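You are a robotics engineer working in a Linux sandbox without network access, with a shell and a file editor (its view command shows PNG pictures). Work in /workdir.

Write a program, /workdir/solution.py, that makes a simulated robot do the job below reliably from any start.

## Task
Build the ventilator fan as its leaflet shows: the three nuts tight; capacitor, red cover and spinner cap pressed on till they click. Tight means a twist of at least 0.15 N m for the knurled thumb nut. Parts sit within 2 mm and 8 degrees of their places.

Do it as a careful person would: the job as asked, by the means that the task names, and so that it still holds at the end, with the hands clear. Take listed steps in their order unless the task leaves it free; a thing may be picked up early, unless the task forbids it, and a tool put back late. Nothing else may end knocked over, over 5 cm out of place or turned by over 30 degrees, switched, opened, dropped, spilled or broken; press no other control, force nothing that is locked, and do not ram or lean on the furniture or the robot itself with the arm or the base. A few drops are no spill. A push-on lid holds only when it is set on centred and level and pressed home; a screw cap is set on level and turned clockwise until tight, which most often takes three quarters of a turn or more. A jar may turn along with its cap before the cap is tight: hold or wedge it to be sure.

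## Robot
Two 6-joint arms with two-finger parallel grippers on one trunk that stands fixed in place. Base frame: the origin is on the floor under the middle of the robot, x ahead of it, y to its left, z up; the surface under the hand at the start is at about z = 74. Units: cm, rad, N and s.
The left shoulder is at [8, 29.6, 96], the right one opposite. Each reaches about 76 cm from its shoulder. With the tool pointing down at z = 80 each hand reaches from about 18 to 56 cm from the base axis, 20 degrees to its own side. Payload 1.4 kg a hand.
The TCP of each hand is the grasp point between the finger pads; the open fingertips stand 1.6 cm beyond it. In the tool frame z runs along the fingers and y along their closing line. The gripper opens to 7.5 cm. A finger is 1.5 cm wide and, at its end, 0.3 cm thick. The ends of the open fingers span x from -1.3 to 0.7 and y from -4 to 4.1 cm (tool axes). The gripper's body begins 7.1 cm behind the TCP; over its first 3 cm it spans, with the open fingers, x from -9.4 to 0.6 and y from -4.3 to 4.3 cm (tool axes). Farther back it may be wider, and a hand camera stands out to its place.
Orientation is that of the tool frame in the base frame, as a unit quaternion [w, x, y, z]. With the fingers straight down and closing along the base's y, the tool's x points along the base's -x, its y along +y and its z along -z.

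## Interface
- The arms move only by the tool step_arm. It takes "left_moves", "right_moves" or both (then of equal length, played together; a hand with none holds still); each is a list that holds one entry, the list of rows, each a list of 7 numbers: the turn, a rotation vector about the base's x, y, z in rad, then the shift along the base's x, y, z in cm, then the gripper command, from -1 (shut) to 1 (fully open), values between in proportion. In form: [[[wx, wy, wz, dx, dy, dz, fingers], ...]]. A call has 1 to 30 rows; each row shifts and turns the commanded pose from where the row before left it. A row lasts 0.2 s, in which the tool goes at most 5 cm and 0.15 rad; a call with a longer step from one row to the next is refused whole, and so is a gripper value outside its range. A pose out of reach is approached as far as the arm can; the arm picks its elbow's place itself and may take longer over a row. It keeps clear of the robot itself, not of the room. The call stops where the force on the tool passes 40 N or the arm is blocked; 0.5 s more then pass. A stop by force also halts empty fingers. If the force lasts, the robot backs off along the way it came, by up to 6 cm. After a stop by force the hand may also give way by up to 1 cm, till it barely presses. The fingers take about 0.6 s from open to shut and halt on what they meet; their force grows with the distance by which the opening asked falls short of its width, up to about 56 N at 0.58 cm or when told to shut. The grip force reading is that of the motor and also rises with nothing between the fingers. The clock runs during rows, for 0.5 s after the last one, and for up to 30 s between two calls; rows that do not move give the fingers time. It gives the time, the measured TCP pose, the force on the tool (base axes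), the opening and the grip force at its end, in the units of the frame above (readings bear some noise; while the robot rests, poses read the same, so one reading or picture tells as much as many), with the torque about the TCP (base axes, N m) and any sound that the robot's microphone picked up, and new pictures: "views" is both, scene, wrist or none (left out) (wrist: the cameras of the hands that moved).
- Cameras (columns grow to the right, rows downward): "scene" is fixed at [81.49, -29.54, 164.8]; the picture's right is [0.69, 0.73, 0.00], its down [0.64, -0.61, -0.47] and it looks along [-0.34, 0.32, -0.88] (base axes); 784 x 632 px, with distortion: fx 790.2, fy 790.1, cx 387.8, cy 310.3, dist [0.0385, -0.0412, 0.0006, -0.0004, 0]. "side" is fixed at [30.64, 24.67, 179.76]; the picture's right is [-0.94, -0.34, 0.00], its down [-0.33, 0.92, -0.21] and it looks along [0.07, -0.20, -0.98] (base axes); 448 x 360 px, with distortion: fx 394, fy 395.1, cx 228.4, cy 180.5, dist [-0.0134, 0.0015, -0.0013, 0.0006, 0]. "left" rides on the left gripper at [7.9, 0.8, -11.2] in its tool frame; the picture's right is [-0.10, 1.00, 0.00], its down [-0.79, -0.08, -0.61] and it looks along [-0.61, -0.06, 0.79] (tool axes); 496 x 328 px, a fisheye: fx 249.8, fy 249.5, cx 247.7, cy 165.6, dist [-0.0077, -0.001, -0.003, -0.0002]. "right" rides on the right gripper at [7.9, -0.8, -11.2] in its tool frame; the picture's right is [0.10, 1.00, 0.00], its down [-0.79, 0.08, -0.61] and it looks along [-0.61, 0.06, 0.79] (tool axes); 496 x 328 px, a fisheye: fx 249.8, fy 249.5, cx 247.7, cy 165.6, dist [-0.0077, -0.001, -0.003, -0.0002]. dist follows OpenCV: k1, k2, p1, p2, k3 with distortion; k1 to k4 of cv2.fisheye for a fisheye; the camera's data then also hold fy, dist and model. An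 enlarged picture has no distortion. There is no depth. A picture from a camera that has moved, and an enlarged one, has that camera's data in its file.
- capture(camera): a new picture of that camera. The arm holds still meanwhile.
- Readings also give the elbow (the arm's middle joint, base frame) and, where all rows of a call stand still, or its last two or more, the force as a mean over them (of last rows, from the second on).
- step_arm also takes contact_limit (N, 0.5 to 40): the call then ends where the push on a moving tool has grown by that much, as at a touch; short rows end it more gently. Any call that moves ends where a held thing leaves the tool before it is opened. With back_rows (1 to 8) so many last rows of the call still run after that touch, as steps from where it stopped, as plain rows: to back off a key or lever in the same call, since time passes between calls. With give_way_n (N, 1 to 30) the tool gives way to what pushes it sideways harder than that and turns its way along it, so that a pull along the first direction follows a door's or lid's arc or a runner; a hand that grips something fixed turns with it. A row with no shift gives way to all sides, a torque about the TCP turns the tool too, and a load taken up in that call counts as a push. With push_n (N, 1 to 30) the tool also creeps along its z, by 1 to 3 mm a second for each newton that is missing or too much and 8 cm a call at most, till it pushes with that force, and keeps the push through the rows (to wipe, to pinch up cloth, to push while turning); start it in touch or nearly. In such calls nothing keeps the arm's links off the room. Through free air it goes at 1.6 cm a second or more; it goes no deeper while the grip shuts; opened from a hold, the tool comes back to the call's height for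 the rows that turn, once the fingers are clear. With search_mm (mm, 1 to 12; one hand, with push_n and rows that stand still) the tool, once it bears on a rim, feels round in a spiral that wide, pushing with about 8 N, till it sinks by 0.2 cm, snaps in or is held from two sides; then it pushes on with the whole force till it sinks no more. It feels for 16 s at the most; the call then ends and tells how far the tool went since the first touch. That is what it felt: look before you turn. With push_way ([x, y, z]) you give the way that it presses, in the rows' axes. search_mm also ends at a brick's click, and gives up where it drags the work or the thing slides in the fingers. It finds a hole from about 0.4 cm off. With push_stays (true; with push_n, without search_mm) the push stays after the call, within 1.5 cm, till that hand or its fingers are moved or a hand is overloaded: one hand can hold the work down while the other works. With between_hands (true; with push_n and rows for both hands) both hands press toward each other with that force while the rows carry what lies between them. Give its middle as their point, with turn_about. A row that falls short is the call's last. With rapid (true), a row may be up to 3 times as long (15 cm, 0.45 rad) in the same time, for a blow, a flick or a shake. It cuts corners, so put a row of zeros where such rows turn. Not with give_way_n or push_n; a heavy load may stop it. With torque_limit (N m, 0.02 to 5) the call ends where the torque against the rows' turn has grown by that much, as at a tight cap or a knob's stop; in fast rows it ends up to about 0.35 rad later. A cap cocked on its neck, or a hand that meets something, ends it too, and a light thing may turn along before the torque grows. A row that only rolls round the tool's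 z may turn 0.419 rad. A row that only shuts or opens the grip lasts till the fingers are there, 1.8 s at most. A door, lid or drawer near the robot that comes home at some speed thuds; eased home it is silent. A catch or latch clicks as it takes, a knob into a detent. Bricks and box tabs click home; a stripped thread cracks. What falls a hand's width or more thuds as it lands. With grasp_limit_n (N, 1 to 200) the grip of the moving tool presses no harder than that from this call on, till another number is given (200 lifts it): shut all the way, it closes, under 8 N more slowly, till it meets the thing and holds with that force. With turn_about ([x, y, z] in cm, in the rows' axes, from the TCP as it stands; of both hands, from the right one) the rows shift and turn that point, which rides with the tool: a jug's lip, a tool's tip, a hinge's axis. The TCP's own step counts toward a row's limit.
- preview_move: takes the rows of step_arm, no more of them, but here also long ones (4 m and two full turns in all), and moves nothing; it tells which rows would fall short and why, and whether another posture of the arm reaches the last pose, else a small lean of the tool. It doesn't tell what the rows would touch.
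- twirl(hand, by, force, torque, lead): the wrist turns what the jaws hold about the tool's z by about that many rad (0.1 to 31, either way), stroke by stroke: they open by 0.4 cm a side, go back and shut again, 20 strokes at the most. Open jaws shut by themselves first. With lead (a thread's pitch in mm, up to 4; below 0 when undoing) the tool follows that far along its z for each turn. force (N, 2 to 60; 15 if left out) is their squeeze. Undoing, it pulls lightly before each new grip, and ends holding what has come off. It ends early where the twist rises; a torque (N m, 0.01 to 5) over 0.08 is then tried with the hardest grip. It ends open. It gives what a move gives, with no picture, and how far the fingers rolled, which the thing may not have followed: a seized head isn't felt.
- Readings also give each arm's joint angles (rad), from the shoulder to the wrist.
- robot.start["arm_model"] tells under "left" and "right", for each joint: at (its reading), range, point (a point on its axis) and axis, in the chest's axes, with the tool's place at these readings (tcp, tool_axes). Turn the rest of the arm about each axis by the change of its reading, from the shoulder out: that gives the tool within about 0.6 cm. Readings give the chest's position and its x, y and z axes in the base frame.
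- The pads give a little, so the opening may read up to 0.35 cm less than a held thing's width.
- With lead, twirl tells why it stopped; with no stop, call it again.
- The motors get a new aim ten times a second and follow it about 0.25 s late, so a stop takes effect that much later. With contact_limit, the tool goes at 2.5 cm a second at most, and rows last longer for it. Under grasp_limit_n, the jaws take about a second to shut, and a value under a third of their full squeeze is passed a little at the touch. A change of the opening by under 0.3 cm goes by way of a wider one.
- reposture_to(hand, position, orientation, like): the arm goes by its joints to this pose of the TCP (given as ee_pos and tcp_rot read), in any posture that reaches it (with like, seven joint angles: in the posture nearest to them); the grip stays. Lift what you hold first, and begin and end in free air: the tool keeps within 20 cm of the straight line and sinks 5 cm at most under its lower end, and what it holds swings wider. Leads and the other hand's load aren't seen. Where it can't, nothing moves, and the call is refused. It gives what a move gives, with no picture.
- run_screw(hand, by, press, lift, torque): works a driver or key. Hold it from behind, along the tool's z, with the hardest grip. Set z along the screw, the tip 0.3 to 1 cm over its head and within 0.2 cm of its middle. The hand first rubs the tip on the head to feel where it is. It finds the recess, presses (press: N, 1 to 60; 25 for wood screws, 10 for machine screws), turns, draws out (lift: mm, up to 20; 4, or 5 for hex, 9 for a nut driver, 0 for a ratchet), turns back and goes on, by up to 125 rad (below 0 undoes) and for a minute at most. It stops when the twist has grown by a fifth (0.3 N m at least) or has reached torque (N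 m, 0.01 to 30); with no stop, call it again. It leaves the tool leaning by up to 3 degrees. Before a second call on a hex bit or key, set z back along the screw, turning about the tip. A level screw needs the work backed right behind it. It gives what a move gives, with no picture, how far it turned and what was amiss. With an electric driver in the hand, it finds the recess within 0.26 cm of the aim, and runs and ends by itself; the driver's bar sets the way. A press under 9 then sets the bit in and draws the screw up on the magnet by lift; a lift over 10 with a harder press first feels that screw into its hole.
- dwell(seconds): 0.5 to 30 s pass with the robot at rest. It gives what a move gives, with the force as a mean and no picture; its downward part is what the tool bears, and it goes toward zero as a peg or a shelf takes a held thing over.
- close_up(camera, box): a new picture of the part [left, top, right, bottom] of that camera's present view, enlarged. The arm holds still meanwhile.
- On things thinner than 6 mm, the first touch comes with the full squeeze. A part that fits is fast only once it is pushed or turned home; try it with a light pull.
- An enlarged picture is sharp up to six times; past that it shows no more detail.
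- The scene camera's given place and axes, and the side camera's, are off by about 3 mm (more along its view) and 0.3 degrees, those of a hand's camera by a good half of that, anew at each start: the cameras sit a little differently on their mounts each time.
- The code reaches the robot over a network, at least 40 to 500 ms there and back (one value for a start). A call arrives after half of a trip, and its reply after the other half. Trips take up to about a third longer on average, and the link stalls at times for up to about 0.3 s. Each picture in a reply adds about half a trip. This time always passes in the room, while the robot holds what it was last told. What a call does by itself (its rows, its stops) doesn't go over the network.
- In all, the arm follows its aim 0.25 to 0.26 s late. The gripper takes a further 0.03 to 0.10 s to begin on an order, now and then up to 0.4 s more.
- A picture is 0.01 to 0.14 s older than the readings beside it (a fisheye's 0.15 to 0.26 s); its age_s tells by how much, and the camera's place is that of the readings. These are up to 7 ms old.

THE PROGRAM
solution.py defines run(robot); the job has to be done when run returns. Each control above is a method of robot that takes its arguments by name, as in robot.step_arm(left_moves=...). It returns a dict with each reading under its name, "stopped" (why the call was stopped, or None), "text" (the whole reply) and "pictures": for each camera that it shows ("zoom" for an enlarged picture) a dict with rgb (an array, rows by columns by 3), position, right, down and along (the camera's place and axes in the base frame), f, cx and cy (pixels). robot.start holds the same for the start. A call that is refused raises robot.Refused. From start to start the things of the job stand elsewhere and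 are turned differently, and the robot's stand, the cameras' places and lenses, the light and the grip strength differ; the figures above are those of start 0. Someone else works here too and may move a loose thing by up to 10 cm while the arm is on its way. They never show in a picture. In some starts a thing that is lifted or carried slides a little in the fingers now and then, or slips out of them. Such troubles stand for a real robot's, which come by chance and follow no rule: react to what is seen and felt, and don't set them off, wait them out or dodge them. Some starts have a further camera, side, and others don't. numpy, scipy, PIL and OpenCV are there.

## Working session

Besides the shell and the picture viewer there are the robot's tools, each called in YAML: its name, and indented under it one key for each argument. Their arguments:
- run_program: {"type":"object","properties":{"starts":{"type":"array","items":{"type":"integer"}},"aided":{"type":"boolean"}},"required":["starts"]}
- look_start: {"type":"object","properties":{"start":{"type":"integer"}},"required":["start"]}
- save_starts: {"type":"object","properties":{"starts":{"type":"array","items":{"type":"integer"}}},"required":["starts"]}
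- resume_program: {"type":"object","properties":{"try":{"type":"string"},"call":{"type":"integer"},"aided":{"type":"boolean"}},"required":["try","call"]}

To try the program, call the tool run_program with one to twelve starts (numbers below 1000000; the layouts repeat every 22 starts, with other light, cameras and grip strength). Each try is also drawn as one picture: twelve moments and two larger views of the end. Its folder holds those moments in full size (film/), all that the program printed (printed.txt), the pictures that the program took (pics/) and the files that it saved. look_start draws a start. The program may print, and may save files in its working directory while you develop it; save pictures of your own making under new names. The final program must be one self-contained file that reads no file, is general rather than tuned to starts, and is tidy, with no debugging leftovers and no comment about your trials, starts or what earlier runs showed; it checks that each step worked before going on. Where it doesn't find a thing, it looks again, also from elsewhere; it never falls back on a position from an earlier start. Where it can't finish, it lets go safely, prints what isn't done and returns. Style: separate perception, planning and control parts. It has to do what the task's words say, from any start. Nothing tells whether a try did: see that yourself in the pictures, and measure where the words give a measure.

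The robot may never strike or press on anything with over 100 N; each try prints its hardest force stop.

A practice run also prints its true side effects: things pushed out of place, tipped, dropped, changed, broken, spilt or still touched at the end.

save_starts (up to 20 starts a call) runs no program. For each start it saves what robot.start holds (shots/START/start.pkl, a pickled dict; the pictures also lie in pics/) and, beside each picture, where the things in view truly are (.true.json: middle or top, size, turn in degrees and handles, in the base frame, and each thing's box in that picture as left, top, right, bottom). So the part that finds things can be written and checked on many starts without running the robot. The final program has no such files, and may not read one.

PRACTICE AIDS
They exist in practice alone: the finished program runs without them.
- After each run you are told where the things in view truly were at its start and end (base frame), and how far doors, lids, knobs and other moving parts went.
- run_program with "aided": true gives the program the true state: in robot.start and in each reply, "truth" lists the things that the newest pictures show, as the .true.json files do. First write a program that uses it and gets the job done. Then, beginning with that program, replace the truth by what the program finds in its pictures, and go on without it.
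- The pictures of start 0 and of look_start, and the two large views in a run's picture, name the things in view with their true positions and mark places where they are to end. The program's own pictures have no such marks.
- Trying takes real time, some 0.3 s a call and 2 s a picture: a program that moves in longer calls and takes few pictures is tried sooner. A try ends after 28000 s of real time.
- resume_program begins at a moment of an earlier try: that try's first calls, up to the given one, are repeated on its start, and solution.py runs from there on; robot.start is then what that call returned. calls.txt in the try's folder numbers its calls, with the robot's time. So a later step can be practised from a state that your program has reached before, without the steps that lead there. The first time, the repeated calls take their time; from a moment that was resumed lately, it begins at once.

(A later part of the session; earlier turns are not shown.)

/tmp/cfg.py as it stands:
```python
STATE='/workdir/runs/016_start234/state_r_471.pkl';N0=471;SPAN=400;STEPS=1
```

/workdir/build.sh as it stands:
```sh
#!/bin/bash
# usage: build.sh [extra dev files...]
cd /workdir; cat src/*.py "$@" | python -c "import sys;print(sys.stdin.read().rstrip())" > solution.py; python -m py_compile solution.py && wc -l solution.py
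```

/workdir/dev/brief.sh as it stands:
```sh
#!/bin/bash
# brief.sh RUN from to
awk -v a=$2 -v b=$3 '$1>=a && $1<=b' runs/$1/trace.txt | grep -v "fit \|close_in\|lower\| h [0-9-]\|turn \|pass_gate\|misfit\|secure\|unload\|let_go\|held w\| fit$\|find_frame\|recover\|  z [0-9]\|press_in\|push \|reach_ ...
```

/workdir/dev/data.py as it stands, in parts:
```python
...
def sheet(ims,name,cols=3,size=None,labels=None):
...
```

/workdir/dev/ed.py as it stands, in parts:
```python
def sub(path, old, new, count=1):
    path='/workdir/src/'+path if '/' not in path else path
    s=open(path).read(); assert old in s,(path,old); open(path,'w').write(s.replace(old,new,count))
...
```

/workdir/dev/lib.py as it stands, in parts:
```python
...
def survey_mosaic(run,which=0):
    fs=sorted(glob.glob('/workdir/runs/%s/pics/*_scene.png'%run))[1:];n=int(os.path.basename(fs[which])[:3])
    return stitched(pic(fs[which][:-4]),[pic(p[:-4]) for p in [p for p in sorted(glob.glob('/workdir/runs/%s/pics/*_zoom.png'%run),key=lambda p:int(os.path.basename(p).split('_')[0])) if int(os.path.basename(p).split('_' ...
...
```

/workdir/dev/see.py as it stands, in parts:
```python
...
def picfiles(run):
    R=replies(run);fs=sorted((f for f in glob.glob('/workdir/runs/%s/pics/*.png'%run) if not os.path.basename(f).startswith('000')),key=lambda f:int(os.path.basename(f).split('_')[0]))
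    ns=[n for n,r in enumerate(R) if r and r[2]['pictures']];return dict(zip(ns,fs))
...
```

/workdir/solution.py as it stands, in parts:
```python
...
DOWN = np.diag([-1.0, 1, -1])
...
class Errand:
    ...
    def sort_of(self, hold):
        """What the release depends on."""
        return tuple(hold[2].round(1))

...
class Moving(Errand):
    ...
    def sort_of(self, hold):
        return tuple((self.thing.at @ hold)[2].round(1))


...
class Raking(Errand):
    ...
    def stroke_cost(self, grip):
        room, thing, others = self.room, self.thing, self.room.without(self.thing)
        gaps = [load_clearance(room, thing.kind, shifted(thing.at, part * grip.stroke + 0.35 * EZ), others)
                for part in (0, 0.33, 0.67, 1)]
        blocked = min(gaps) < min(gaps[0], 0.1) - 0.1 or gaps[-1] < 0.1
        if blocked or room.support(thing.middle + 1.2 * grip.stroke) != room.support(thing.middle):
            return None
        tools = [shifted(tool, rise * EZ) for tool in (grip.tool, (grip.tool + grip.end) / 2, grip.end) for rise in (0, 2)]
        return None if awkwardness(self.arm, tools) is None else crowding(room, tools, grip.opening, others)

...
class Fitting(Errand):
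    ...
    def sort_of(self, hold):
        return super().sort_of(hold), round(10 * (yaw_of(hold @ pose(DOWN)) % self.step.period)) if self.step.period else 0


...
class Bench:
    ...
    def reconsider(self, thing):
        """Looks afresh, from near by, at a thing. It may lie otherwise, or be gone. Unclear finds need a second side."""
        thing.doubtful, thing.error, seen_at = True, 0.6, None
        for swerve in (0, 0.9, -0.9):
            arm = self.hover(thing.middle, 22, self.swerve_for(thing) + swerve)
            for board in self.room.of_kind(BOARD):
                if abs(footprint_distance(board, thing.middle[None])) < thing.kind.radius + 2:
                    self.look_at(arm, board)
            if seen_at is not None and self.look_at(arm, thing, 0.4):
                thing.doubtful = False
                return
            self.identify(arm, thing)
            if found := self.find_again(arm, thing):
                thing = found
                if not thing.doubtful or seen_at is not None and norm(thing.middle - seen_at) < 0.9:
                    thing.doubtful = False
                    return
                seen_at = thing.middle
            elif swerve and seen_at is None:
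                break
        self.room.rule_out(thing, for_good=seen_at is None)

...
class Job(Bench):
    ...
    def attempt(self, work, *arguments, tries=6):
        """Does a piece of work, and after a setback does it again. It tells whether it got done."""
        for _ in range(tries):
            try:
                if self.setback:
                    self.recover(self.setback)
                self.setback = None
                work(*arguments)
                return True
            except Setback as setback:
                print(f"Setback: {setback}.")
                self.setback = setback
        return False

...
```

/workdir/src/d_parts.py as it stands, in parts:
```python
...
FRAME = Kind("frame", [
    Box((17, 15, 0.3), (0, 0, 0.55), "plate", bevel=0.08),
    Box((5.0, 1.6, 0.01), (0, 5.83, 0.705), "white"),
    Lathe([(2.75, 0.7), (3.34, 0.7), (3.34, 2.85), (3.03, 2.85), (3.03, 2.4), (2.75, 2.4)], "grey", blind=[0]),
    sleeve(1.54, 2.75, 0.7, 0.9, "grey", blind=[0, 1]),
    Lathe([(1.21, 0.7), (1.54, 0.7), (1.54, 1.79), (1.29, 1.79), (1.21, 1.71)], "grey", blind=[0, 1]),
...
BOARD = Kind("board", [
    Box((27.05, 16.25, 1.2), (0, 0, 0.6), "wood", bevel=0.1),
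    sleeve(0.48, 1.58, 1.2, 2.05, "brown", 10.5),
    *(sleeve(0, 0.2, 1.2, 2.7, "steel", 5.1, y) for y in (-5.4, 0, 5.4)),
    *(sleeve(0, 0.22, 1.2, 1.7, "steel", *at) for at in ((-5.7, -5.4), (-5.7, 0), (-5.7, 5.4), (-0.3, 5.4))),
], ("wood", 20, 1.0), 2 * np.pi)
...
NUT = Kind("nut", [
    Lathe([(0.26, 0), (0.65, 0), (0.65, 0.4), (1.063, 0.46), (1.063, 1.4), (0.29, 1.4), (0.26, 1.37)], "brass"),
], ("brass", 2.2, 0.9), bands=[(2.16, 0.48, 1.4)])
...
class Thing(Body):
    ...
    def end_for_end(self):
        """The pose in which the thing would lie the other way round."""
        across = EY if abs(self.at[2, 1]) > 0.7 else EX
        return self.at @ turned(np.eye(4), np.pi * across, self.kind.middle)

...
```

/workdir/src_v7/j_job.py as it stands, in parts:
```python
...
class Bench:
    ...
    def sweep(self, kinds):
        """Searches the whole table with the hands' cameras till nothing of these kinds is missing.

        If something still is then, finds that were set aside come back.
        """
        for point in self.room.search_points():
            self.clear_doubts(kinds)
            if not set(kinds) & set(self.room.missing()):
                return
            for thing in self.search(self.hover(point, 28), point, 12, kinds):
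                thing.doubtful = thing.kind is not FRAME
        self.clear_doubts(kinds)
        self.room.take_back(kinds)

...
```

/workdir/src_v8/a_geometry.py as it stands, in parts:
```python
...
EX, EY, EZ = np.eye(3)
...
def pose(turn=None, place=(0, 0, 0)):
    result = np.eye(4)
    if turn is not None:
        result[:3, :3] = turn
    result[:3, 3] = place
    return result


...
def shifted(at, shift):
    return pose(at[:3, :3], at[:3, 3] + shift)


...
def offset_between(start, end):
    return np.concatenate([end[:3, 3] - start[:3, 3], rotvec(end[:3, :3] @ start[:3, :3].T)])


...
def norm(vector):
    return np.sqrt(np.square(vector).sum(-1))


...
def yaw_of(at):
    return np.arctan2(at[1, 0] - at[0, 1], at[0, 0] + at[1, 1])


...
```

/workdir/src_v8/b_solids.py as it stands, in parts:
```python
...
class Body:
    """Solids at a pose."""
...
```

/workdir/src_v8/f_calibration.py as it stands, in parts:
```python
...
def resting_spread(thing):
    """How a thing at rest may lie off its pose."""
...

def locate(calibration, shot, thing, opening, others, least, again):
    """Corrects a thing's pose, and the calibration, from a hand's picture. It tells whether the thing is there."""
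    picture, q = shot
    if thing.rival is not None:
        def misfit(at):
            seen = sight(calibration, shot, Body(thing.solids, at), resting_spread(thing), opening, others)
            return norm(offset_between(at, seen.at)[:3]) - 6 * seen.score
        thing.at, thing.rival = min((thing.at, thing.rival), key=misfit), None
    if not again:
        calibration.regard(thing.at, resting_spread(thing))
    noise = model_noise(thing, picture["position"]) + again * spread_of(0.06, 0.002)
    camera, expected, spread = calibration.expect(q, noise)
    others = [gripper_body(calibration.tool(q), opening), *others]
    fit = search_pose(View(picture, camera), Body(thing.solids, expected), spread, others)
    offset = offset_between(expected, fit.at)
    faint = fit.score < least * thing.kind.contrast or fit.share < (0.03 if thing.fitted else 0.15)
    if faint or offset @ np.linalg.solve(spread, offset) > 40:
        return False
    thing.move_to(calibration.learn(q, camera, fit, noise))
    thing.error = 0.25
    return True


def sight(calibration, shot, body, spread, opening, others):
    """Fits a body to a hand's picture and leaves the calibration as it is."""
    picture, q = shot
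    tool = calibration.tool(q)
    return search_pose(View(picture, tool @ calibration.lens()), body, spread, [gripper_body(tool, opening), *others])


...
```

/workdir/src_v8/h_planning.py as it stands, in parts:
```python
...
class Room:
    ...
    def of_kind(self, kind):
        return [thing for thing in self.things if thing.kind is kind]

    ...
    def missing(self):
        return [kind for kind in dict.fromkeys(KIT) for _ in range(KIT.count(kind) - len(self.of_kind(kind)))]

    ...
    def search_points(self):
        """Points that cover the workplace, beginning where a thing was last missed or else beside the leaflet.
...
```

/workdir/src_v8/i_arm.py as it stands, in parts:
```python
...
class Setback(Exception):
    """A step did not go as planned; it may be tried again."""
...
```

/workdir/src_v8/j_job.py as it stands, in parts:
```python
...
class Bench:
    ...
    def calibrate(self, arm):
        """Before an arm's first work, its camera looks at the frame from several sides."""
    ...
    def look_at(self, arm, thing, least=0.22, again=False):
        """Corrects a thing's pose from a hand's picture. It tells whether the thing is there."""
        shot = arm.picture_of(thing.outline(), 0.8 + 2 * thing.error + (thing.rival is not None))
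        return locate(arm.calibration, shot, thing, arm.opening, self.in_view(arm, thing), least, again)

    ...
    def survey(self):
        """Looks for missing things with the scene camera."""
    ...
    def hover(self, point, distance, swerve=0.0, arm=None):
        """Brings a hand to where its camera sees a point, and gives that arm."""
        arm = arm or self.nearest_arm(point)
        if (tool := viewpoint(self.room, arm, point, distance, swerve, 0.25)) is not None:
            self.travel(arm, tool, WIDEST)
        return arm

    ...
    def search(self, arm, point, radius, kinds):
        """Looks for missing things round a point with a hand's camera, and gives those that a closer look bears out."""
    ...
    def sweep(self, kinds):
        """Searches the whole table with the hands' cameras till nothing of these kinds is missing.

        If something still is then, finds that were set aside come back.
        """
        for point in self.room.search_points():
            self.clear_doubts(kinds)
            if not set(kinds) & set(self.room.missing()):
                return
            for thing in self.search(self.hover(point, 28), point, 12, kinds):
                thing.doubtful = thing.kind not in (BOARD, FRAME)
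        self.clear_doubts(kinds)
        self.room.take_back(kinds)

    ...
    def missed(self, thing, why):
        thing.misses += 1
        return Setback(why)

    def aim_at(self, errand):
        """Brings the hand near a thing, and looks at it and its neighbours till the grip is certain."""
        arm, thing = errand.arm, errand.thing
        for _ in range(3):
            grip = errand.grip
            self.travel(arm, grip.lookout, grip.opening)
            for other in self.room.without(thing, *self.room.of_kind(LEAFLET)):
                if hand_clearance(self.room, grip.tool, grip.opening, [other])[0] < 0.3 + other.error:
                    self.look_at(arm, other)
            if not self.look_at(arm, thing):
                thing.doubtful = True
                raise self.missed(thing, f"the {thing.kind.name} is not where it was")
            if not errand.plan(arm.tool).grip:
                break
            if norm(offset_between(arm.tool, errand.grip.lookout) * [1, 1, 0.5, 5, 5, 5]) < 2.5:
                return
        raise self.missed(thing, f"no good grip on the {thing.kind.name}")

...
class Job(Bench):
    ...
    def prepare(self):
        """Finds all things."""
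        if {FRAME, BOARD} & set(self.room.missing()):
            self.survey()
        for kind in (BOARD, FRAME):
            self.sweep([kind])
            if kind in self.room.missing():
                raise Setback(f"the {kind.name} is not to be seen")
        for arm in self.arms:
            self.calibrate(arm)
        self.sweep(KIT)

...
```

```bash
cd /workdir && dev/brief.sh 022_start329 0 330 200 | head -90
```

```text
0 0 survey
23 20 room missing [board,frame,capacitor,fuse carrier,red cover,tube,tube,tube,bearing,bearing,stator,rotor,nylon spacer,end shield,nut,nut,nut,collar,propeller,spinner cap]
23 20 sweep [board]
23 20  hover [ 58.69 -19.21  74.  ] 28
25 33  search R [ 58.69 -19.21  74.  ] 12 [board] -> []
25 33  hover [58.69 -9.21 74.  ] 28
27 36  search R [58.69 -9.21 74.  ] 12 [board] -> []
27 36  hover [ 58.69 -29.21  74.  ] 28
29 38  search R [ 58.69 -29.21  74.  ] 12 [board] -> []
29 38  hover [ 48.69 -19.21  74.  ] 28
31 41  search R [ 48.69 -19.21  74.  ] 12 [board] -> []
32 43   survey
54 59   room missing [board,frame,capacitor,fuse carrier,red cover,tube,tube,tube,bearing,bearing,stator,rotor,nylon spacer,end shield,nut,nut,nut,collar,propeller,spinner cap]
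54 59   sweep [frame]
54 59    hover [ 58.69 -19.21  74.  ] 28
56 71    search R [ 58.69 -19.21  74.  ] 12 [frame] -> []
56 71    hover [58.69 -9.21 74.  ] 28
58 75    search R [58.69 -9.21 74.  ] 12 [frame] -> []
58 75    hover [ 58.69 -29.21  74.  ] 28
60 78    search R [ 58.69 -29.21  74.  ] 12 [frame] -> []
60 78    hover [ 48.69 -19.21  74.  ] 28
63 84    search R [ 48.69 -19.21  74.  ] 12 [frame] -> [frame[ 43.1 -26.3  74. ]]
63 84 survey
85 95 room missing [board,capacitor,fuse carrier,red cover,tube,tube,tube,bearing,bearing,stator,rotor,nylon spacer,end shield,nut,nut,nut,collar,propeller,spinner cap]
85 95 sweep [board]
85 95  hover [ 58.69 -19.21  74.  ] 28
87 102  search R [ 58.69 -19.21  74.  ] 12 [board] -> []
87 102  hover [58.69 -9.21 74.  ] 28
89 105  search R [58.69 -9.21 74.  ] 12 [board] -> []
89 105  hover [ 58.69 -29.21  74.  ] 28
91 107  search R [ 58.69 -29.21  74.  ] 12 [board] -> []
91 107  hover [ 48.69 -19.21  74.  ] 28
93 110  search R [ 48.69 -19.21  74.  ] 12 [board] -> []
94 112 survey
116 121 room missing [board,capacitor,fuse carrier,red cover,tube,tube,tube,bearing,bearing,stator,rotor,nylon spacer,end shield,nut,nut,nut,collar,propeller,spinner cap]
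116 121 sweep [board]
116 121  hover [ 58.69 -19.21  74.  ] 28
118 128  search R [ 58.69 -19.21  74.  ] 12 [board] -> []
118 128  hover [58.69 -9.21 74.  ] 28
120 131  search R [58.69 -9.21 74.  ] 12 [board] -> []
120 131  hover [ 58.69 -29.21  74.  ] 28
122 133  search R [ 58.69 -29.21  74.  ] 12 [board] -> []
122 133  hover [ 48.69 -19.21  74.  ] 28
124 136  search R [ 48.69 -19.21  74.  ] 12 [board] -> []
125 138 survey
147 147 room missing [board,capacitor,fuse carrier,red cover,tube,tube,tube,bearing,bearing,stator,rotor,nylon spacer,end shield,nut,nut,nut,collar,propeller,spinner cap]
147 147 sweep [board]
147 147  hover [ 58.69 -19.21  74.  ] 28
151 155  search R [ 58.69 -19.21  74.  ] 12 [board] -> [leaflet[ 58.4 -44.   74. ]]
151 155  hover [58.69 -9.21 74.  ] 28
153 158  search R [58.69 -9.21 74.  ] 12 [board] -> []
153 158  hover [ 58.69 -29.21  74.  ] 28
155 160  search R [ 58.69 -29.21  74.  ] 12 [board] -> []
155 160  hover [ 48.69 -19.21  74.  ] 28
157 162  search R [ 48.69 -19.21  74.  ] 12 [board] -> []
158 164 survey
180 174 room missing [board,capacitor,fuse carrier,red cover,tube,tube,tube,bearing,bearing,stator,rotor,nylon spacer,end shield,nut,nut,nut,collar,propeller,spinner cap]
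180 174 sweep [board]
180 174  hover [ 58.69 -19.21  74.  ] 28
183 181  search R [ 58.69 -19.21  74.  ] 12 [board] -> [board[ 59.8 -12.   73.9]]
183 181 sweep [frame]
183 181 calibrate L
192 202 calibrate R
201 222 sweep [board,frame,capacitor,fuse carrier,red cover,tube,tube,tube,bearing,stator,rotor,nylon spacer,bearing,end shield,nut,nut,nut,collar,propeller,spinner cap]
201 222  hover [ 67.62 -18.87  74.  ] 28
209 225  search R [ 67.62 -18.87  74.  ] 12 [board,frame,capacitor,fuse carrier,red cover,tube,tube,tube,bearing,stator,rotor,nylon spacer,bearing,end shield,nut,nut,nut,collar,propeller,spinner cap] 
209 225  reconsider collar[ 59.7 -28.6  74. ]
209 225   hover [ 59.75 -28.59  74.44] 22 0.00
212 258   search R [ 59.75 -28.59  74.44] 4.35 [collar] -> [collar[ 59.8 -28.8  74. ]]
212 258  reconsider capacitor[ 59.4 -17.   75.2]
212 258   hover [ 59.43 -17.02  77.68] 22 0.00
216 261   search R [ 59.43 -17.02  77.68] 6.76 [capacitor] -> [capacitor[ 59.1 -17.1  75.2]]
216 261  reconsider nut[ 71.2 -26.   74. ]
216 261   hover [ 71.22 -26.03  74.71] 22 0.00
219 264   search R [ 71.22 -26.03  74.71] 4.76 [nut] -> [nut[ 71.2 -26.4  74. ]]
219 264  reconsider bearing[ 66.5 -29.   74. ]
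219 264   hover [ 66.52 -29.    74.4 ] 22 0.00
222 267   search R [ 66.52 -29.    74.4 ] 4.60 [bearing] -> [bearing[ 66.7 -29.3  74. ]]
222 267   hover [ 66.66 -29.26  74.38] 22 0.90
224 271  reconsider rotor[ 71.3 -18.   75.2]
224 271   hover [ 71.26 -18.03  80.21] 22 0.00
228 274   search R [ 71.26 -18.03  80.21] 9.64 [rotor] -> [rotor[ 71.1 -17.8  75.2]]
228 274   hover [ 71.09 -17.8   80.2 ] 22 0.90
231 283  reconsider bearing[ 63.  -20.6  76.4] T90
231 283   hover [ 63.   -20.99  76.42] 22 0.00
234 286   search R [ 63.   -20.99  76.42] 4.60 [bearing] -> [bearing[ 63.1 -20.4  76.4] T90]
234 286   hover [ 62.98 -20.04  76.41] 22 0.90
238 290   search R [ 62.98 -20.04  76.41] 4.60 [bearing] -> [bearing[ 62.5 -20.   76.4] T90]
238 290  hover [ 54.04 -30.68  74.  ] 28
245 295  search R [ 54.04 -30.68  74.  ] 12 [board,frame,capacitor,fuse carrier,red cover,tube,tube,tube,bearing,stator,rotor,nylon spacer,bearing,end shield,nut,nut,nut,collar,propeller,spinner cap] 
```

```bash
cd /workdir && cat > /tmp/t.py <<'E'
exec(open('/workdir/dev/see.py').read().split("if __name__")[0])
ims=[]
for w in (0,1):
    m=survey_mosaic('022_start329',w);ims.append(m['rgb']);print(m['position'],m['along'])
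    pickle.dump(m,open('/tmp/m%d.pkl'%w,'wb'))
P=picfiles('022_start329')
ims+=[cv2.imread(P[n])[...,::-1] for n in (25,27)]
sheet(ims,'see',2,640)
E
python3 /tmp/t.py; grep -n "def search_points" -A22 src/h_planning.py
```

```text
[-38.01, -35.78, 145.36] [0.7971, 0.1366, -0.5882]
[-38.01, -35.78, 145.36] [0.7971, 0.1366, -0.5882]
80:    def search_points(self):
81-        """Points that cover the workplace, beginning where a thing was last missed or else beside the leaflet.
82-
83-        Till the board tells where the wall is, they stay in the middle of the scene.
84-        """
85-        if not self.of_kind(BOARD):
86-            return [self.focus + shift for shift in (0, 10 * EY, -10 * EY, -10 * EX)]
87-        points = carry(self.workplace, [(x, y, 0) for x in (-23, -4, 15) for y in (-55, -36, -17, 1, 18)])
88-        first = carry(self.workplace, (20, -4, 0)) if self.last_missed is None else self.last_missed
89-        return sorted(points[self.holds(points, 5)], key=lambda point: norm(point - first))
90-
91-    def support(self, place):
92-        """The height of the table, the board, the frame's plate or its fuse holder under a place."""
93-        for kind, slab in ((BOARD, BOARD.solids[0]), (FRAME, HOLDER_BLOCK), (FRAME, FRAME.solids[0])):
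94-            for thing in self.of_kind(kind):
95-                if (np.abs(carry(inverse(thing.at), [*place[:2], TABLE]) - slab.middle) < slab.half)[:2].all():
96-                    return TABLE + slab.middle[2] + slab.half[2]
97-        return TABLE
98-
99-    def levels(self, place, within):
100-        return {self.support(place + within * shift) for shift in pixel_grid([-1, -1], [1, 1], 3) @ [EX, EY]}
101-
102-    def bounds_clearance(self, points):
```

View /workdir/v/see.jpg

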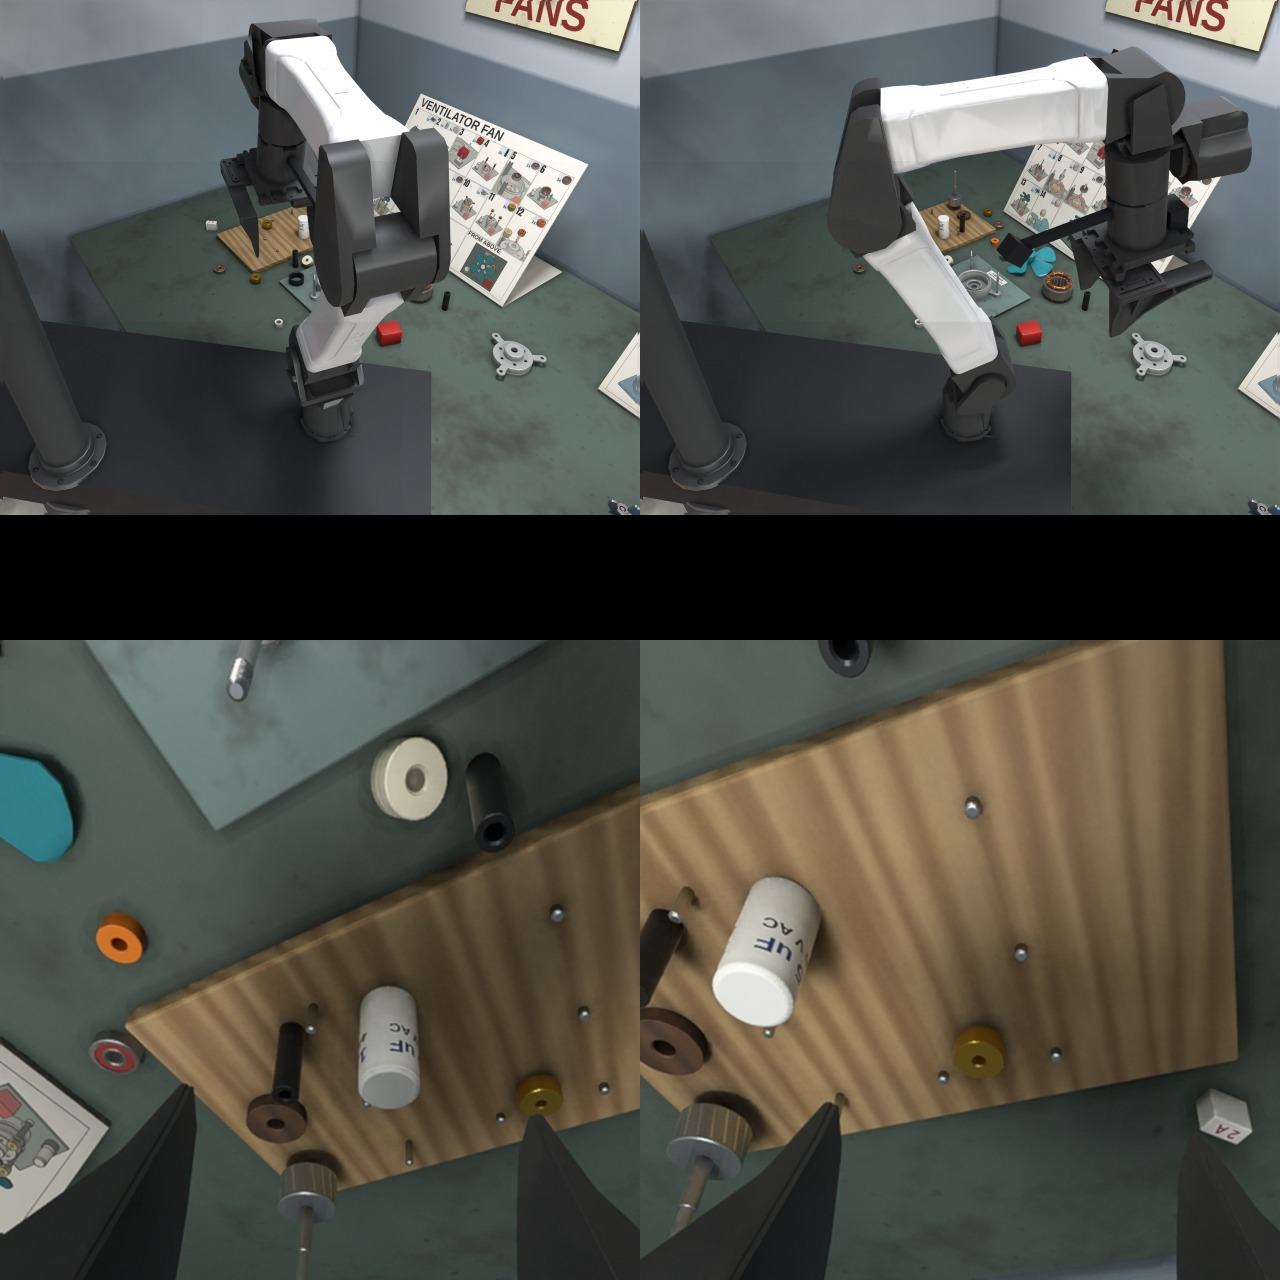

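```bash
cd /workdir && cat > /tmp/e.py <<'E'
exec(open('dev/ed.py').read())
sub(F,'''def locate(calibration, shot, thing, opening, others, least, again):
    """Corrects a thing's pose, and the calibration, from a hand's picture. It tells whether the thing is there."""
    picture, q = shot
    if thing.rival is not None:
        def misfit(at):
            seen = sight(calibration, shot, Body(thing.solids, at), resting_spread(thing), opening, others)
            return norm(offset_between(at, seen.at)[:3]) - 6 * seen.score
        thing.at, thing.rival = min((thing.at, thing.rival), key=misfit), None
''','''def settle_pose(calibration, shot, thing, opening, others):
    """Decides between poses that look alike from afar: on or off the board, and which face of a nut is up."""
    def seen(at):
        return sight(calibration, shot, Body(thing.solids, at), resting_spread(thing), opening, others)

    def misfit(at):
        fit = seen(at)
        return norm(offset_between(at, fit.at)[:3]) - 6 * fit.score

    if thing.rival is not None:
        thing.at, thing.rival = min((thing.at, thing.rival), key=misfit), None
    if thing.kind is NUT and abs(thing.at[2, 2]) > 0.9:
        if seen(thing.end_for_end()).score > max(seen(thing.at).score, 0.22):
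            thing.at = thing.end_for_end()


def locate(calibration, shot, thing, opening, others, least, again):
    """Corrects a thing's pose, and the calibration, from a hand's picture. It tells whether the thing is there."""
    picture, q = shot
    settle_pose(calibration, shot, thing, opening, others)
''')
sub(J,'''        arm, thing = errand.arm, errand.thing
        for _ in range(3):
            grip = errand.grip
''','''        arm, thing, axis = errand.arm, errand.thing, errand.thing.at[:3, 2]
        for _ in range(3):
            grip = errand.grip
''')
sub(J,'''                raise self.missed(thing, f"the {thing.kind.name} is not where it was")
''','''                raise self.missed(thing, f"the {thing.kind.name} is not where it was")
            if thing.at[:3, 2] @ axis < 0:
                raise Setback(f"the {thing.kind.name} stands the other way up")
''')
sub(J,'''        If something still is then, finds that were set aside come back.
        """
        for point in self.room.search_points():
''','''        If something still is then, finds that were set aside come back. The board needs a wide view.
        """
        distance, radius = (28, 12) if self.room.of_kind(BOARD) else (40, 24)
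        for point in self.room.search_points():
''')
sub(J,"self.search(self.hover(point, 28), point, 12, kinds)","self.search(self.hover(point, distance), point, radius, kinds)")
sub(J,'''        """Finds all things."""
        if {FRAME, BOARD} & set(self.room.missing()):
            self.survey()
        for kind in (BOARD, FRAME):
            self.sweep([kind])
            if kind in self.room.missing():
                raise Setback(f"the {kind.name} is not to be seen")
        for arm in self.arms:
            self.calibrate(arm)
''','''        """Finds all things. A board that a hand found before it was calibrated is looked at again."""
        for kind in (BOARD, FRAME):
            if kind in self.room.missing():
                self.survey()
                self.sweep([kind])
            if kind in self.room.missing():
                raise Setback(f"the {kind.name} is not to be seen")
        for arm in self.arms:
            self.calibrate(arm)
        board, = self.room.of_kind(BOARD)
        if board.doubtful:
            board.error = 2.0
            board.doubtful = not self.look_at(self.hover(board.middle, 32), board)
''')
sub(J,"thing.doubtful = thing.kind not in (BOARD, FRAME)","thing.doubtful = thing.kind is not FRAME")
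E
python3 /tmp/e.py; grep -n "def loose" -A6 src/h_planning.py; grep -n "doubtful" src/h_planning.py; grep -h -i "hardest" runs/022_*/*.txt | cut -c1-200 | sort | uniq -c; ls runs/022_start337; cat dev/resume.py
```

```text
32:    def loose(self, kind=None):
33-        fixed = [part for thing in self.things for part in thing.fitted]
34-        return [thing for thing in self.without(*fixed)
35-                if thing.kind not in (BOARD, LEAFLET, FRAME) and kind in (None, thing.kind)]
36-
37-    def missing(self):
38-        return [kind for kind in dict.fromkeys(KIT) for _ in range(KIT.count(kind) - len(self.of_kind(kind)))]
68:                thing.doubtful, thing.misses = False, 0
calls.txt
film
film.png
fits.pkl
pics
printed.txt
replies.pkl
solution.py
state_f_113.pkl
state_p_55.pkl
state_r_433.pkl
state_r_674.pkl
state_s0_144.pkl
state_s10_481.pkl
state_s11_543.pkl
state_s12_633.pkl
state_s13_775.pkl
state_s14_877.pkl
state_s15_905.pkl
state_s16_962.pkl
state_s17_1014.pkl
state_s1_197.pkl
state_s2_228.pkl
state_s3_264.pkl
state_s4_292.pkl
state_s5_319.pkl
state_s6_342.pkl
state_s7_370.pkl
state_s8_400.pkl
state_s9_430.pkl
trace.txt
def _run(robot):
    job=restore(STATE,robot);_n[0]=N0;job.link.robot=robot
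    job.link.readings.update(robot.start);job.setback=None
    LIMIT[0]=robot.start['t']+SPAN
    job.attempt=job.attempt
    for _ in range(STEPS):
        if not job.undone or not job.attempt(job.fit,tries=6): break
    if not job.undone: job.attempt(job.look_over)
    print([s.kind.name for s in job.undone])
```

```bash
cd /workdir && echo "STATE='/workdir/runs/022_start339/state_s12_719.pkl';N0=719;SPAN=600;STEPS=2" > /tmp/cfg.py; ./build.sh dev/trace.py /tmp/cfg.py dev/resume.py; python3 -m py_compile solution.py
```

```text
3184 solution.py
```

resume_program:
  try: "022_start339"
  call: 719

```text
start 339: the program ran to its end; ended at 1825 s after 287 calls; force stops 0; side effects: vf nut0 is still touched; picture: runs/023_start339/film.png
truly, at the start (base frame, cm): ventilator frame middle [49.2, -7.6, 77.3], turned -86.0 degrees; long distance tube middle [62.5, 12.1, 77.2], turned 167.0 degrees; long distance tube middle [68.9, 15.9, 76.0], turned -5.0 degrees; long distance tube middle [53.4, 24.9, 76.0], turned -36.0 degrees; red-sealed bearing middle [47.3, 35.9, 74.4], turned 114.0 degrees; red-sealed bearing middle [34.9, 3.8, 74.4], turned -70.0 degrees; small wound stator middle [28.7, -25.6, 75.9], turned 54.0 degrees; cage rotor middle [46.5, 26.2, 79.0], turned 103.0 degrees; nylon spacer middle [27.8, 10.8, 74.5], turned 53.0 degrees; three-eared end shield middle [56.6, -27.5, 75.4], turned 105.0 degrees; shaft collar middle [56.9, 28.0, 74.4], turned -87.0 degrees; fan propeller middle [65.2, -7.7, 75.1], turned -90.0 degrees; porcelain fuse carrier middle [69.8, -19.4, 75.0], turned -34.0 degrees; knurled thumb nut middle [36.0, 21.9, 74.7], turned -137.0 degrees; knurled thumb nut middle [68.6, 12.3, 74.7], turned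 -174.0 degrees; knurled thumb nut middle [35.0, -7.7, 74.7], turned 122.0 degrees
truly, at the end (base frame, cm): ventilator frame middle [35.0, -0.7, 77.3], turned -126.0 degrees; long distance tube middle [34.4, -5.5, 77.4], turned -169.0 degrees; long distance tube middle [39.3, 1.2, 77.4], turned 21.0 degrees; long distance tube middle [31.1, 2.1, 77.4], turned -2.0 degrees; red-sealed bearing middle [35.0, -0.7, 80.0], turned 78.0 degrees; red-sealed bearing middle [35.0, -0.7, 75.6], turned -85.0 degrees; small wound stator middle [35.0, -0.7, 77.5], turned 95.0 degrees; cage rotor middle [35.0, -0.7, 80.2], turned 57.0 degrees; nylon spacer middle [35.0, -0.7, 79.1], turned 46.0 degrees; three-eared end shield middle [34.1, -0.1, 79.6], turned -126.0 degrees; shaft collar middle [56.9, 28.0, 74.4], turned -87.0 degrees; fan propeller middle [65.2, -7.7, 75.1], turned -90.0 degrees; porcelain fuse carrier middle [27.4, -2.3, 76.1], turned 53.0 degrees; knurled thumb nut middle [39.4, 1.2, 80.7], turned -93.0 degrees; knurled thumb nut middle [31.1, 2.1, 80.5], turned 140.0 degrees; knurled thumb nut middle [34.4, -5.5, 80.5], turned -122.0 degrees
Setback: the nut stands the other way up.
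Setback: the nut stands the other way up.
CRASH py", line 2235, in send
    reply = self.link.call("step_arm", **{f"{self.side}_moves": [moves]}, **options)
  File "solution.py", line 3090, in _recorded
    if r.get('t',0)>LIMIT[0]: raise RuntimeError('time cap')
                              ^^^^^^^^^^^^^^^^^^^^^^^^^^^^^^
RuntimeError: time cap
```

```bash
cd /workdir; dev/brief.sh 023_start339 719 1100 170 | head -70
```

```text
719 1223  survey
730 1230  room leaflet[73.6 -7.7 74. ] propeller[65.6 -6.9 74. ] collar[57.4 29.2 74. ] nut[34.  18.4 74. ] nut[36.1 37.1 74. ] missing []
730 1230  take Fitting L nut[34.  18.4 74. ] cost 0.3 tilt0 w2.2 o3.8
733 1239   SETBACK the nut stands the other way up
734 1243  take Fitting L nut[36.1 37.1 74. ] cost 2.1 tilt0 w2.2 o3.8
736 1246   SETBACK the nut stands the other way up
737 1250  take Tipping L nut[35.8 37.6 75.4] T179 cost 1.3 tilt34 w2.1 o3.7
746 1285  put_down L [41.8  35.44 75.05]
755 1302  take Moving L nut[41.9 35.6 75. ] T90 cost 1.0 tilt0 w2.1 o3.7
764 1339  put_down L [32.8  35.43 75.06]
773 1351  take Errand L nut[33.  35.  75.1] T90 cost 3.6 tilt35 w2.2 o3.8
783 1366  put_down L [45.5  35.5  74.15]
792 1383  reconsider nut[45.4 35.5 74. ]
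792 1383   hover [45.45 35.52 74.68] 22 0.00
795 1388   search L [45.45 35.52 74.68] 4.76 [nut] -> [nut[45.6 35.7 74. ]]
795 1388  take Fitting L nut[45.6 35.7 74. ] cost 0.3 tilt0 w2.2 o3.8
804 1402  set_in Fitting L nut[45.  35.6 75.2] cost 0.4 tilt0 w2.2 o3.8
812 1417     wiggle 6
813 1421     wiggle 9
820 1431     wiggle 6
821 1434     wiggle 9
830 1447     wiggle 6
831 1450     wiggle 9
843 1466     wiggle 6
891 1597   !! step_arm stopped in row 9 (left hand): the torque grew by the amount asked; the commanded pose is now the measured one
897 1604   !! step_arm stopped in row 4 (left hand): the torque grew by the amount asked; the commanded pose is now the measured one
900 1608 DONE nut cpu 54
900 1608  take Tipping L nut[33.8 18.4 75.4] T179 cost 1.4 tilt35 w2.1 o3.7
910 1645  put_down L [41.8  32.44 75.05]
920 1662  take Moving L nut[42.  32.3 75. ] T89 cost 0.8 tilt0 w2.1 o3.7
929 1679  put_down L [37.36 35.79 75.06]
937 1690  take Errand L nut[37.4 35.6 75.1] T90 cost 1.8 tilt35 w2.2 o3.8
946 1702  put_down L [42.5  32.5  74.15]
954 1717  reconsider nut[42.2 32.6 73.9]
954 1717   hover [42.16 32.57 74.64] 22 0.00
957 1722   search L [42.16 32.57 74.64] 4.76 [nut] -> [nut[41.9 32.6 74. ]]
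957 1722  take Fitting L nut[41.9 32.6 74. ] cost 0.7 tilt0 w2.2 o3.8
966 1734  set_in Fitting L nut[41.8 32.4 75.4] cost 0.7 tilt0 w2.2 o3.8
1006 1825 Traceback (most recent call last):
```

```bash
cd /workdir && grep -n "SETBACK" runs/022_start330/trace.txt | head; n=$(grep -m1 "do not get to the spinner" runs/022_start330/trace.txt | awk '{print $1}'); awk -v a=$((n-16)) -v b=$((n+60)) '$1>=a && $1<=b' runs/022_start330/trace.txt | cut -c1-150 | head -50; echo; n=$(grep -m1 "no way to take the bearing" runs/022_start331/trace.txt | awk '{print $1}'); dev/brief.sh 022_start331 $((n-40)) $((n+50)) 150
```

```text
568:775 1304   SETBACK the fingers do not get to the spinner cap
576:789 1324   SETBACK the fingers do not get to the spinner cap
584:803 1344   SETBACK the fingers do not get to the spinner cap
759 1280    lower -0.00 -> True
759 1280      h 0.06 F [1.4, 2.1, 3.1]
759 1280  let_go R
762 1283    fit frame s0.53 sh0.24 d [-0.04  0.04  0.01] [ 0. -0. -0.] chi0
763 1283    fit propeller s0.45 sh0.94 d [-0.   -0.06 -0.05] [ 0.3 -0.2 -0.1] chi1
763 1283   misfit -> -0.05 0.00
763 1283  secure -> True
763 1283 DONE propeller cpu 79
763 1283 fit
763 1283  take Errand L cap[60.3 35.4 74. ] cost 3.5 tilt25 w2.2 o3.8
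766 1293   fit board s0.51 sh0.44 d [-0.04 -0.03 -0.01] [ 0.  -0.1 -0. ] chi0
767 1293   fit spinner cap s0.62 sh0.72 d [-0.21 -0.08 -0.02] [ 0.1 -0.1  0. ] chi1
773 1301   close_in 6 [-0.06  0.32 -0.83] 0.8
775 1304   SETBACK the fingers do not get to the spinner cap
775 1304 recover 
776 1307  find_frame False
776 1307 fit
776 1307  take Errand L cap[60.1 35.4 74. ] cost 4.7 tilt30 w2.2 o3.8
778 1311   fit board s0.48 sh0.44 d [ 0.13 -0.25  0.1 ] [ 0.1 -0.1 -0.3] chi3
779 1311   fit spinner cap s0.57 sh0.64 d [-0.04 -0.17 -0.  ] [ 0. -0.  0.] chi0
787 1321   close_in 8 [-0.01  0.28 -0.76] 0.8
789 1324   SETBACK the fingers do not get to the spinner cap
789 1324 recover 
790 1328  find_frame False
790 1328 fit
790 1328  take Errand L cap[60.  35.2 74. ] cost 7.1 tilt35 w2.2 o2.8
792 1331   fit board s0.49 sh0.44 d [-0.05 -0.05 -0.  ] [ 0.  -0.1 -0.1] chi0
793 1331   fit spinner cap s0.57 sh0.65 d [-0.06 -0.01 -0.01] [ 0. -0.  0.] chi0
802 1342   close_in 8 [ 0.18 -0.55  0.33] 1.2
803 1344   SETBACK the fingers do not get to the spinner cap
803 1344 recover 
804 1348  find_frame False
804 1348 fit
804 1348  reconsider cap[60.  35.2 74. ]
804 1348   hover [59.98 35.19 75.  ] 22 0.00
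806 1352   fit board s0.55 sh0.65 d [0.12 0.37 0.  ] [ 0.  -0.   0.1] chi2
808 1352    fit spinner cap s0.63 sh1.00 d [ 0.01  0.   -0.03] [ 0.1 -0.1 -0. ] chi0
808 1352   search L [59.98 35.19 75.  ] 5.11 [spinner cap] -> [cap[60.  35.5 74. ]]
808 1352  rake Raking L cap[60.  35.5 74. ] cost 1.8 tilt29 w0.0 o1.1
810 1361   fit board s0.47 sh0.58 d [-0.59 -0.15 -0.45] [0.  0.1 0.2] chi17
811 1361   fit spinner cap s0.59 sh1.00 d [-0.68 -0.18 -0.1 ] [ 0.  -0.1  0. ] chi8
819 1374   close_in 7 [-0.23 -0.08 -0.26] 1.4
821 1379  reconsider cap[54.9 35.4 74. ]
821 1379   hover [54.92 35.36 74.97] 22 0.00
824 1382   fit board s0.54 sh0.82 d [ 0.34 -0.02 -0.  ] [ 0.  -0.  -0.4] chi2
826 1382    fit spinner cap s0.61 sh1.00 d [ 0.01  0.   -0.03] [ 0.1 -0.1 -0. ] chi0
826 1382   search L [54.92 35.36 74.97] 5.11 [spinner cap] -> [cap[52.9 35.1 74. ]]
826 1382   hover [52.86 35.07 75.01] 22 0.90
828 1386   fit board s0.53 sh0.69 d [ 0.01 -0.05 -0.01] [ 0.   0.  -0.1] chi0
829 1386   fit spinner cap s0.62 sh0.83 d [-0.02 -0.03 -0.02] [ 0. -0. -0.] chi0

490 766 DONE rotor cpu 66
490 766  take Fitting R spacer[43.2 -6.1 74. ] cost 1.4 tilt0 w1.5 o3.1
500 786  set_in Fitting R spacer[42.9 -6.  75.1] cost 1.8 tilt0 w1.5 o3.1
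520 813 DONE nylon spacer cpu 71
520 813  reconsider bearing[46.6 26.2 74.9] T67
520 813   hover [46.64 26.53 75.05] 22 0.00
525 821   search L [46.64 26.53 75.05] 4.60 [bearing] -> [bearing[46.6 26.3 75. ] T61]
525 821   hover [46.65 26.7  75.17] 22 0.90
528 825  SETBACK no way to take the bearing
529 857  reconsider bearing[46.6 25.5 74.6] T66
529 857   hover [46.56 25.9  74.76] 22 0.00
533 860   search L [46.56 25.9  74.76] 4.60 [bearing] -> [bearing[46.6 26.5 75. ] T61]
533 860   hover [46.64 26.81 75.17] 22 0.90
538 865   search L [46.64 26.81 75.17] 4.60 [bearing] -> [bearing[46.7 26.4 74.9] T58]
538 865  rake Raking L bearing[46.7 26.4 74.9] T58 cost 3.7 tilt0 w0.0 o0.0
550 896  reconsider bearing[42.2 26.4 74.9] T58
550 896   hover [42.15 26.77 75.16] 22 0.00
555 899   search L [42.15 26.77 75.16] 4.60 [bearing] -> [bearing[41.4 27.5 74. ]]
555 899   hover [41.4  27.5  74.36] 22 0.90
558 904  take Fitting L bearing[41.4 27.5 74. ] cost 1.1 tilt0 w2.4 o4.0
566 914  set_in Fitting L bearing[41.3 27.5 75.4] cost 1.1 tilt0 w2.4 o4.0
```

```bash
cd /workdir && ./build.sh && awk 'length>120' solution.py | wc -l; awk 'length>120{print FILENAME": "FNR": "length}' src/*.py; python3 -m pyflakes solution.py 2>&1 | head; grep -n -i "trial\|start [0-9]\|debug\|todo\|earlier\|print(" solution.py; sed -n 1,40p solution.py; grep -n "^# [A-Z]" solution.py
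```

```text
3055 solution.py
3
src/h_planning.py: 536: 123
src/h_planning.py: 571: 123
src/j_job.py: 184: 121
python3.13: No module named pyflakes
3036:                print(f"Setback: {setback}.")
3055:    print(f"Not done: {names}." if names else "The fan is built.")
"""Builds the ventilator fan that the leaflet shows.

Units are cm, rad, N and s. A pose is a 4 x 4 matrix. The file has four parts: models of the
robot and the things, perception, planning, and control.
"""
import contextlib
import copy
import functools
import heapq
import itertools
from functools import partial

import cv2
import numpy as np
from scipy.spatial import ConvexHull
from scipy.spatial.transform import Rotation

cv2.setNumThreads(1)

# ======================================================================================
# Geometry
# ======================================================================================

TABLE = 74.0
EX, EY, EZ = np.eye(3)


def rot(vector):
    return cv2.Rodrigues(np.asarray(vector, float))[0]


def rotvec(matrix):
    skew = 0.5 * np.array([matrix[2, 1] - matrix[1, 2], matrix[0, 2] - matrix[2, 0], matrix[1, 0] - matrix[0, 1]])
    cosine = (np.trace(matrix[:3, :3]) - 1) / 2
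    if cosine < -0.9:
        return Rotation.from_matrix(matrix[:3, :3]).as_rotvec()
    return unit(skew) * np.arctan2(norm(skew), cosine)


def pose(turn=None, place=(0, 0, 0)):
21:# Geometry
116:# Solids: they give the edges that a camera sees, ray hits and distances
317:# Models: the arms and their grippers
403:# Models: the fan's parts. Each has its origin in the middle of its underside
601:# Perception: pictures, and models fitted to their edges
787:# Perception: where a hand truly is
999:# Perception: finding things anywhere in a picture
1002:# For each material its brightness, redness and blueness against the table's, and how far they vary.
1003:# Some have further looks: in glare, where they mirror the board or the wall, or from near by.
1322:# Planning: the room, and clearances in it
1325:# In the table's axes, from the board: the wall, the next workplace, and the corners of the part with things on it.
1534:# Planning: grips
1665:# Planning: errands, in each of which an arm brings a thing elsewhere
2020:# Planning: viewpoints and routes
2125:# Control: one arm
2354:# Control: looking, taking and putting down
2670:# Control: fitting a part
2894:# Control: the job
```

```bash
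cd /workdir && cat > /tmp/e.py <<'E'
exec(open('dev/ed.py').read())
sub(H,'''        tools = [shifted(tool, rise * EZ) for tool in (grip.tool, (grip.tool + grip.end) / 2, grip.end) for rise in (0, 2)]
''','''        stroke = grip.tool, (grip.tool + grip.end) / 2, grip.end
        tools = [shifted(tool, rise * EZ) for tool in stroke for rise in (0, 2)]
''')
sub(H,'''        return super().sort_of(hold), round(10 * (yaw_of(hold @ pose(DOWN)) % self.step.period)) if self.step.period else 0
''','''        period = self.step.period
        return super().sort_of(hold), round(10 * (yaw_of(hold @ pose(DOWN)) % period)) if period else 0
''')
sub(J,'"""Looks afresh, from near by, at a thing. It may lie otherwise, or be gone. Unclear finds need a second side."""','"""Looks afresh at a thing that may lie otherwise, or be gone. Unclear finds are seen from a second side."""')
sub(J,'''        """Does a piece of work, and after a setback does it again. It tells whether it got done."""''','''        """Does a piece of work, and again after a setback or a failed fit. It tells whether it got done."""''')
sub(J,'''            except Setback as setback:
                print''','''            except (Setback, np.linalg.LinAlgError, QhullError) as setback:
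                print''')
sub('src/a_geometry.py','from scipy.spatial import ConvexHull','from scipy.spatial import ConvexHull, QhullError')
E
python3 /tmp/e.py; ./build.sh; awk 'length>120' solution.py | wc -l; cat > dev/unused.py <<'E'
import ast,re,collections
src=open('/workdir/solution.py').read();tree=ast.parse(src)
uses=collections.Counter()
for n in ast.walk(tree):
    if isinstance(n,ast.Name) and isinstance(n.ctx,ast.Load): uses[n.id]+=1
    if isinstance(n,ast.Attribute) and isinstance(n.ctx,ast.Load): uses[n.attr]+=1
for n in ast.walk(tree):
    if isinstance(n,(ast.FunctionDef,ast.ClassDef)) and not uses[n.name] and not n.name.startswith('__'): print('def',n.name)
    if isinstance(n,ast.Attribute) and isinstance(n.ctx,ast.Store) and not uses[n.attr]: print('attr',n.attr)
    if isinstance(n,(ast.Import,ast.ImportFrom)):
        for a in n.names:
            if not uses[(a.asname or a.name).split('.')[0]]: print('import',a.name)
    if isinstance(n,ast.FunctionDef):
        loads={m.id for m in ast.walk(n) if isinstance(m,ast.Name) and isinstance(m.ctx,ast.Load)}
        for m in ast.walk(n):
            if isinstance(m,ast.Name) and isinstance(m.ctx,ast.Store) and m.id not in loads and m.id!='_': print('local',n.name,m.id)
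        for a in n.args.args:
            if a.arg not in loads and a.arg!='self': print('arg',n.name,a.arg)
for n in tree.body:
    if isinstance(n,ast.Assign):
        for m in ast.walk(n):
            if isinstance(m,ast.Name) and isinstance(m.ctx,ast.Store) and not uses[m.id]: print('const',m.id)
E
python3 dev/unused.py; sed -n 1,60p dev/trace.py | cut -c1-200
```

```text
3057 solution.py
0
def run
arg edges eye
arg edges spacing
arg edges eye
arg places hold
arg places hold
arg places hold
arg places hold
# dev only: tracing and recording
import pickle,time,os,json
np.set_printoptions(precision=2,suppress=True,linewidth=220,legacy='1.25')
_log=open('trace.txt','w');_depth=[0];_link=[None];_fits=open('fits.pkl','wb');_n=[0]
def say(*a):
    t=_link[0].readings['t'] if _link[0] else 0
    print('%d %.0f'%(_n[0],t),' '*_depth[0]+' '.join(str(x) for x in a),file=_log,flush=True)
def _fmt(x):
    if isinstance(x,Thing): return '%s%s'%(x.kind.name.split()[-1],np.round(x.at[:3,3],1))+(' T%d'%np.degrees(x.tilt) if x.tilt>.1 else '')
    if isinstance(x,Arm): return x.side[0].upper()
    if isinstance(x,np.ndarray): return str(x[:3,3] if x.shape==(4,4) else x) if x.size<=16 else '..'
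    if type(x).__name__=='Step': return 'step:'+x.kind.name
    if isinstance(x,(float,np.floating)): return '%.2f'%x
    if isinstance(x,tuple): return ' '.join(map(_fmt,x))
    if isinstance(x,(int,str,bool,np.bool_)) or x is None: return str(x)
    return ''
def traced(owner,name,enter=True):
    f=getattr(owner,name)
    def g(self,*a,**k):
        if enter: say(name,*map(_fmt,a))
        _depth[0]+=1
        try: r=f(self,*a,**k)
        except Setback as e:
            if not getattr(e,'said',0): say('SETBACK',e);e.said=1
            raise
        finally: _depth[0]-=1
        if not enter: say(name,*map(_fmt,a),'->',_fmt(r))
        return r
    setattr(owner,name,g)
LIMIT=[2600];_call=Link.call;_rec=open('replies.pkl','wb')
def _recorded(self,control,**k):
    _link[0]=self;r=_call(self,control,**k);_n[0]+=1
    pickle.dump((control,k,{**r,'pictures':{c:{a:b for a,b in p.items() if a!='rgb'} for c,p in r.get('pictures',{}).items()}}),_rec);_rec.flush()
    extra=[l[:300] for l in r['text'].split('\n') if 'out of reach' in l or not l.startswith(('t:','left','right','chest','stops so far','stopped'))] if control not in('close_up','capture') else []
    if r.get('t',0)>LIMIT[0]: raise RuntimeError('time cap')
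    if extra or r.get('stopped'): say('!!',control,r.get('stopped'),*extra)
    return r
Link.call=_recorded
_search=search_pose
def search_pose(view,body,spread,others=(),*a,**k):
    views=[view];f=_search(view,body,spread,others,*a,**k);d=offset_between(body.at,f.at)
    name=[v.name for v in globals().values() if isinstance(v,Kind) and v.solids is body.solids]
    say('fit',*name,'s%.2f sh%.2f'%(f.score,f.share),'d',d[:3],np.round(np.degrees(d[3:]),1),'chi%.0f'%(d@np.linalg.solve(spread,d)))
    def nm(o):
        if isinstance(o,Thing): return o.kind.name
        for kk in _ALL:
            if o.solids is kk.solids: return kk.name
        try: return round(20*o.solids[1].corners[:,1].min())
        except Exception: return None
    pickle.dump(dict(n=_n[0],name=name,cam=views[0].at,f=views[0].f,c=views[0].centre,prior=body.at,spread=spread,at=f.at,score=f.score,others=[(nm(o),o.at) for o in others]),_fits);_fits.flush()
    return f
_fmt0=_fmt
def _fmt(x):
    if isinstance(x,Errand): return '%s %s %s cost %.1f'%(type(x).__name__,_fmt0(x.arm),_fmt0(x.thing),x.cost)+(' tilt%d w%.1f o%.1f'%(np.degrees(angle_between(x.grip.tool[:3,2],-EZ)),x.grip.width,x.g
    if isinstance(x,list): return '['+','.join(map(_fmt,x))+']'
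    if isinstance(x,Kind): return x.name
    return _fmt0(x)
for _m in 'calibrate take rake put_down let_go survey recover reconsider sweep hover fit site_frame find_frame look_over'.split(): traced(Job,_m)
for _m in 'set_in pass_gate press_home screw_on'.split(): traced(Fitter,_m)
for _m in 'lower misfit press_in reach_nut secure'.split(): traced(Fitter,_m,False)
```

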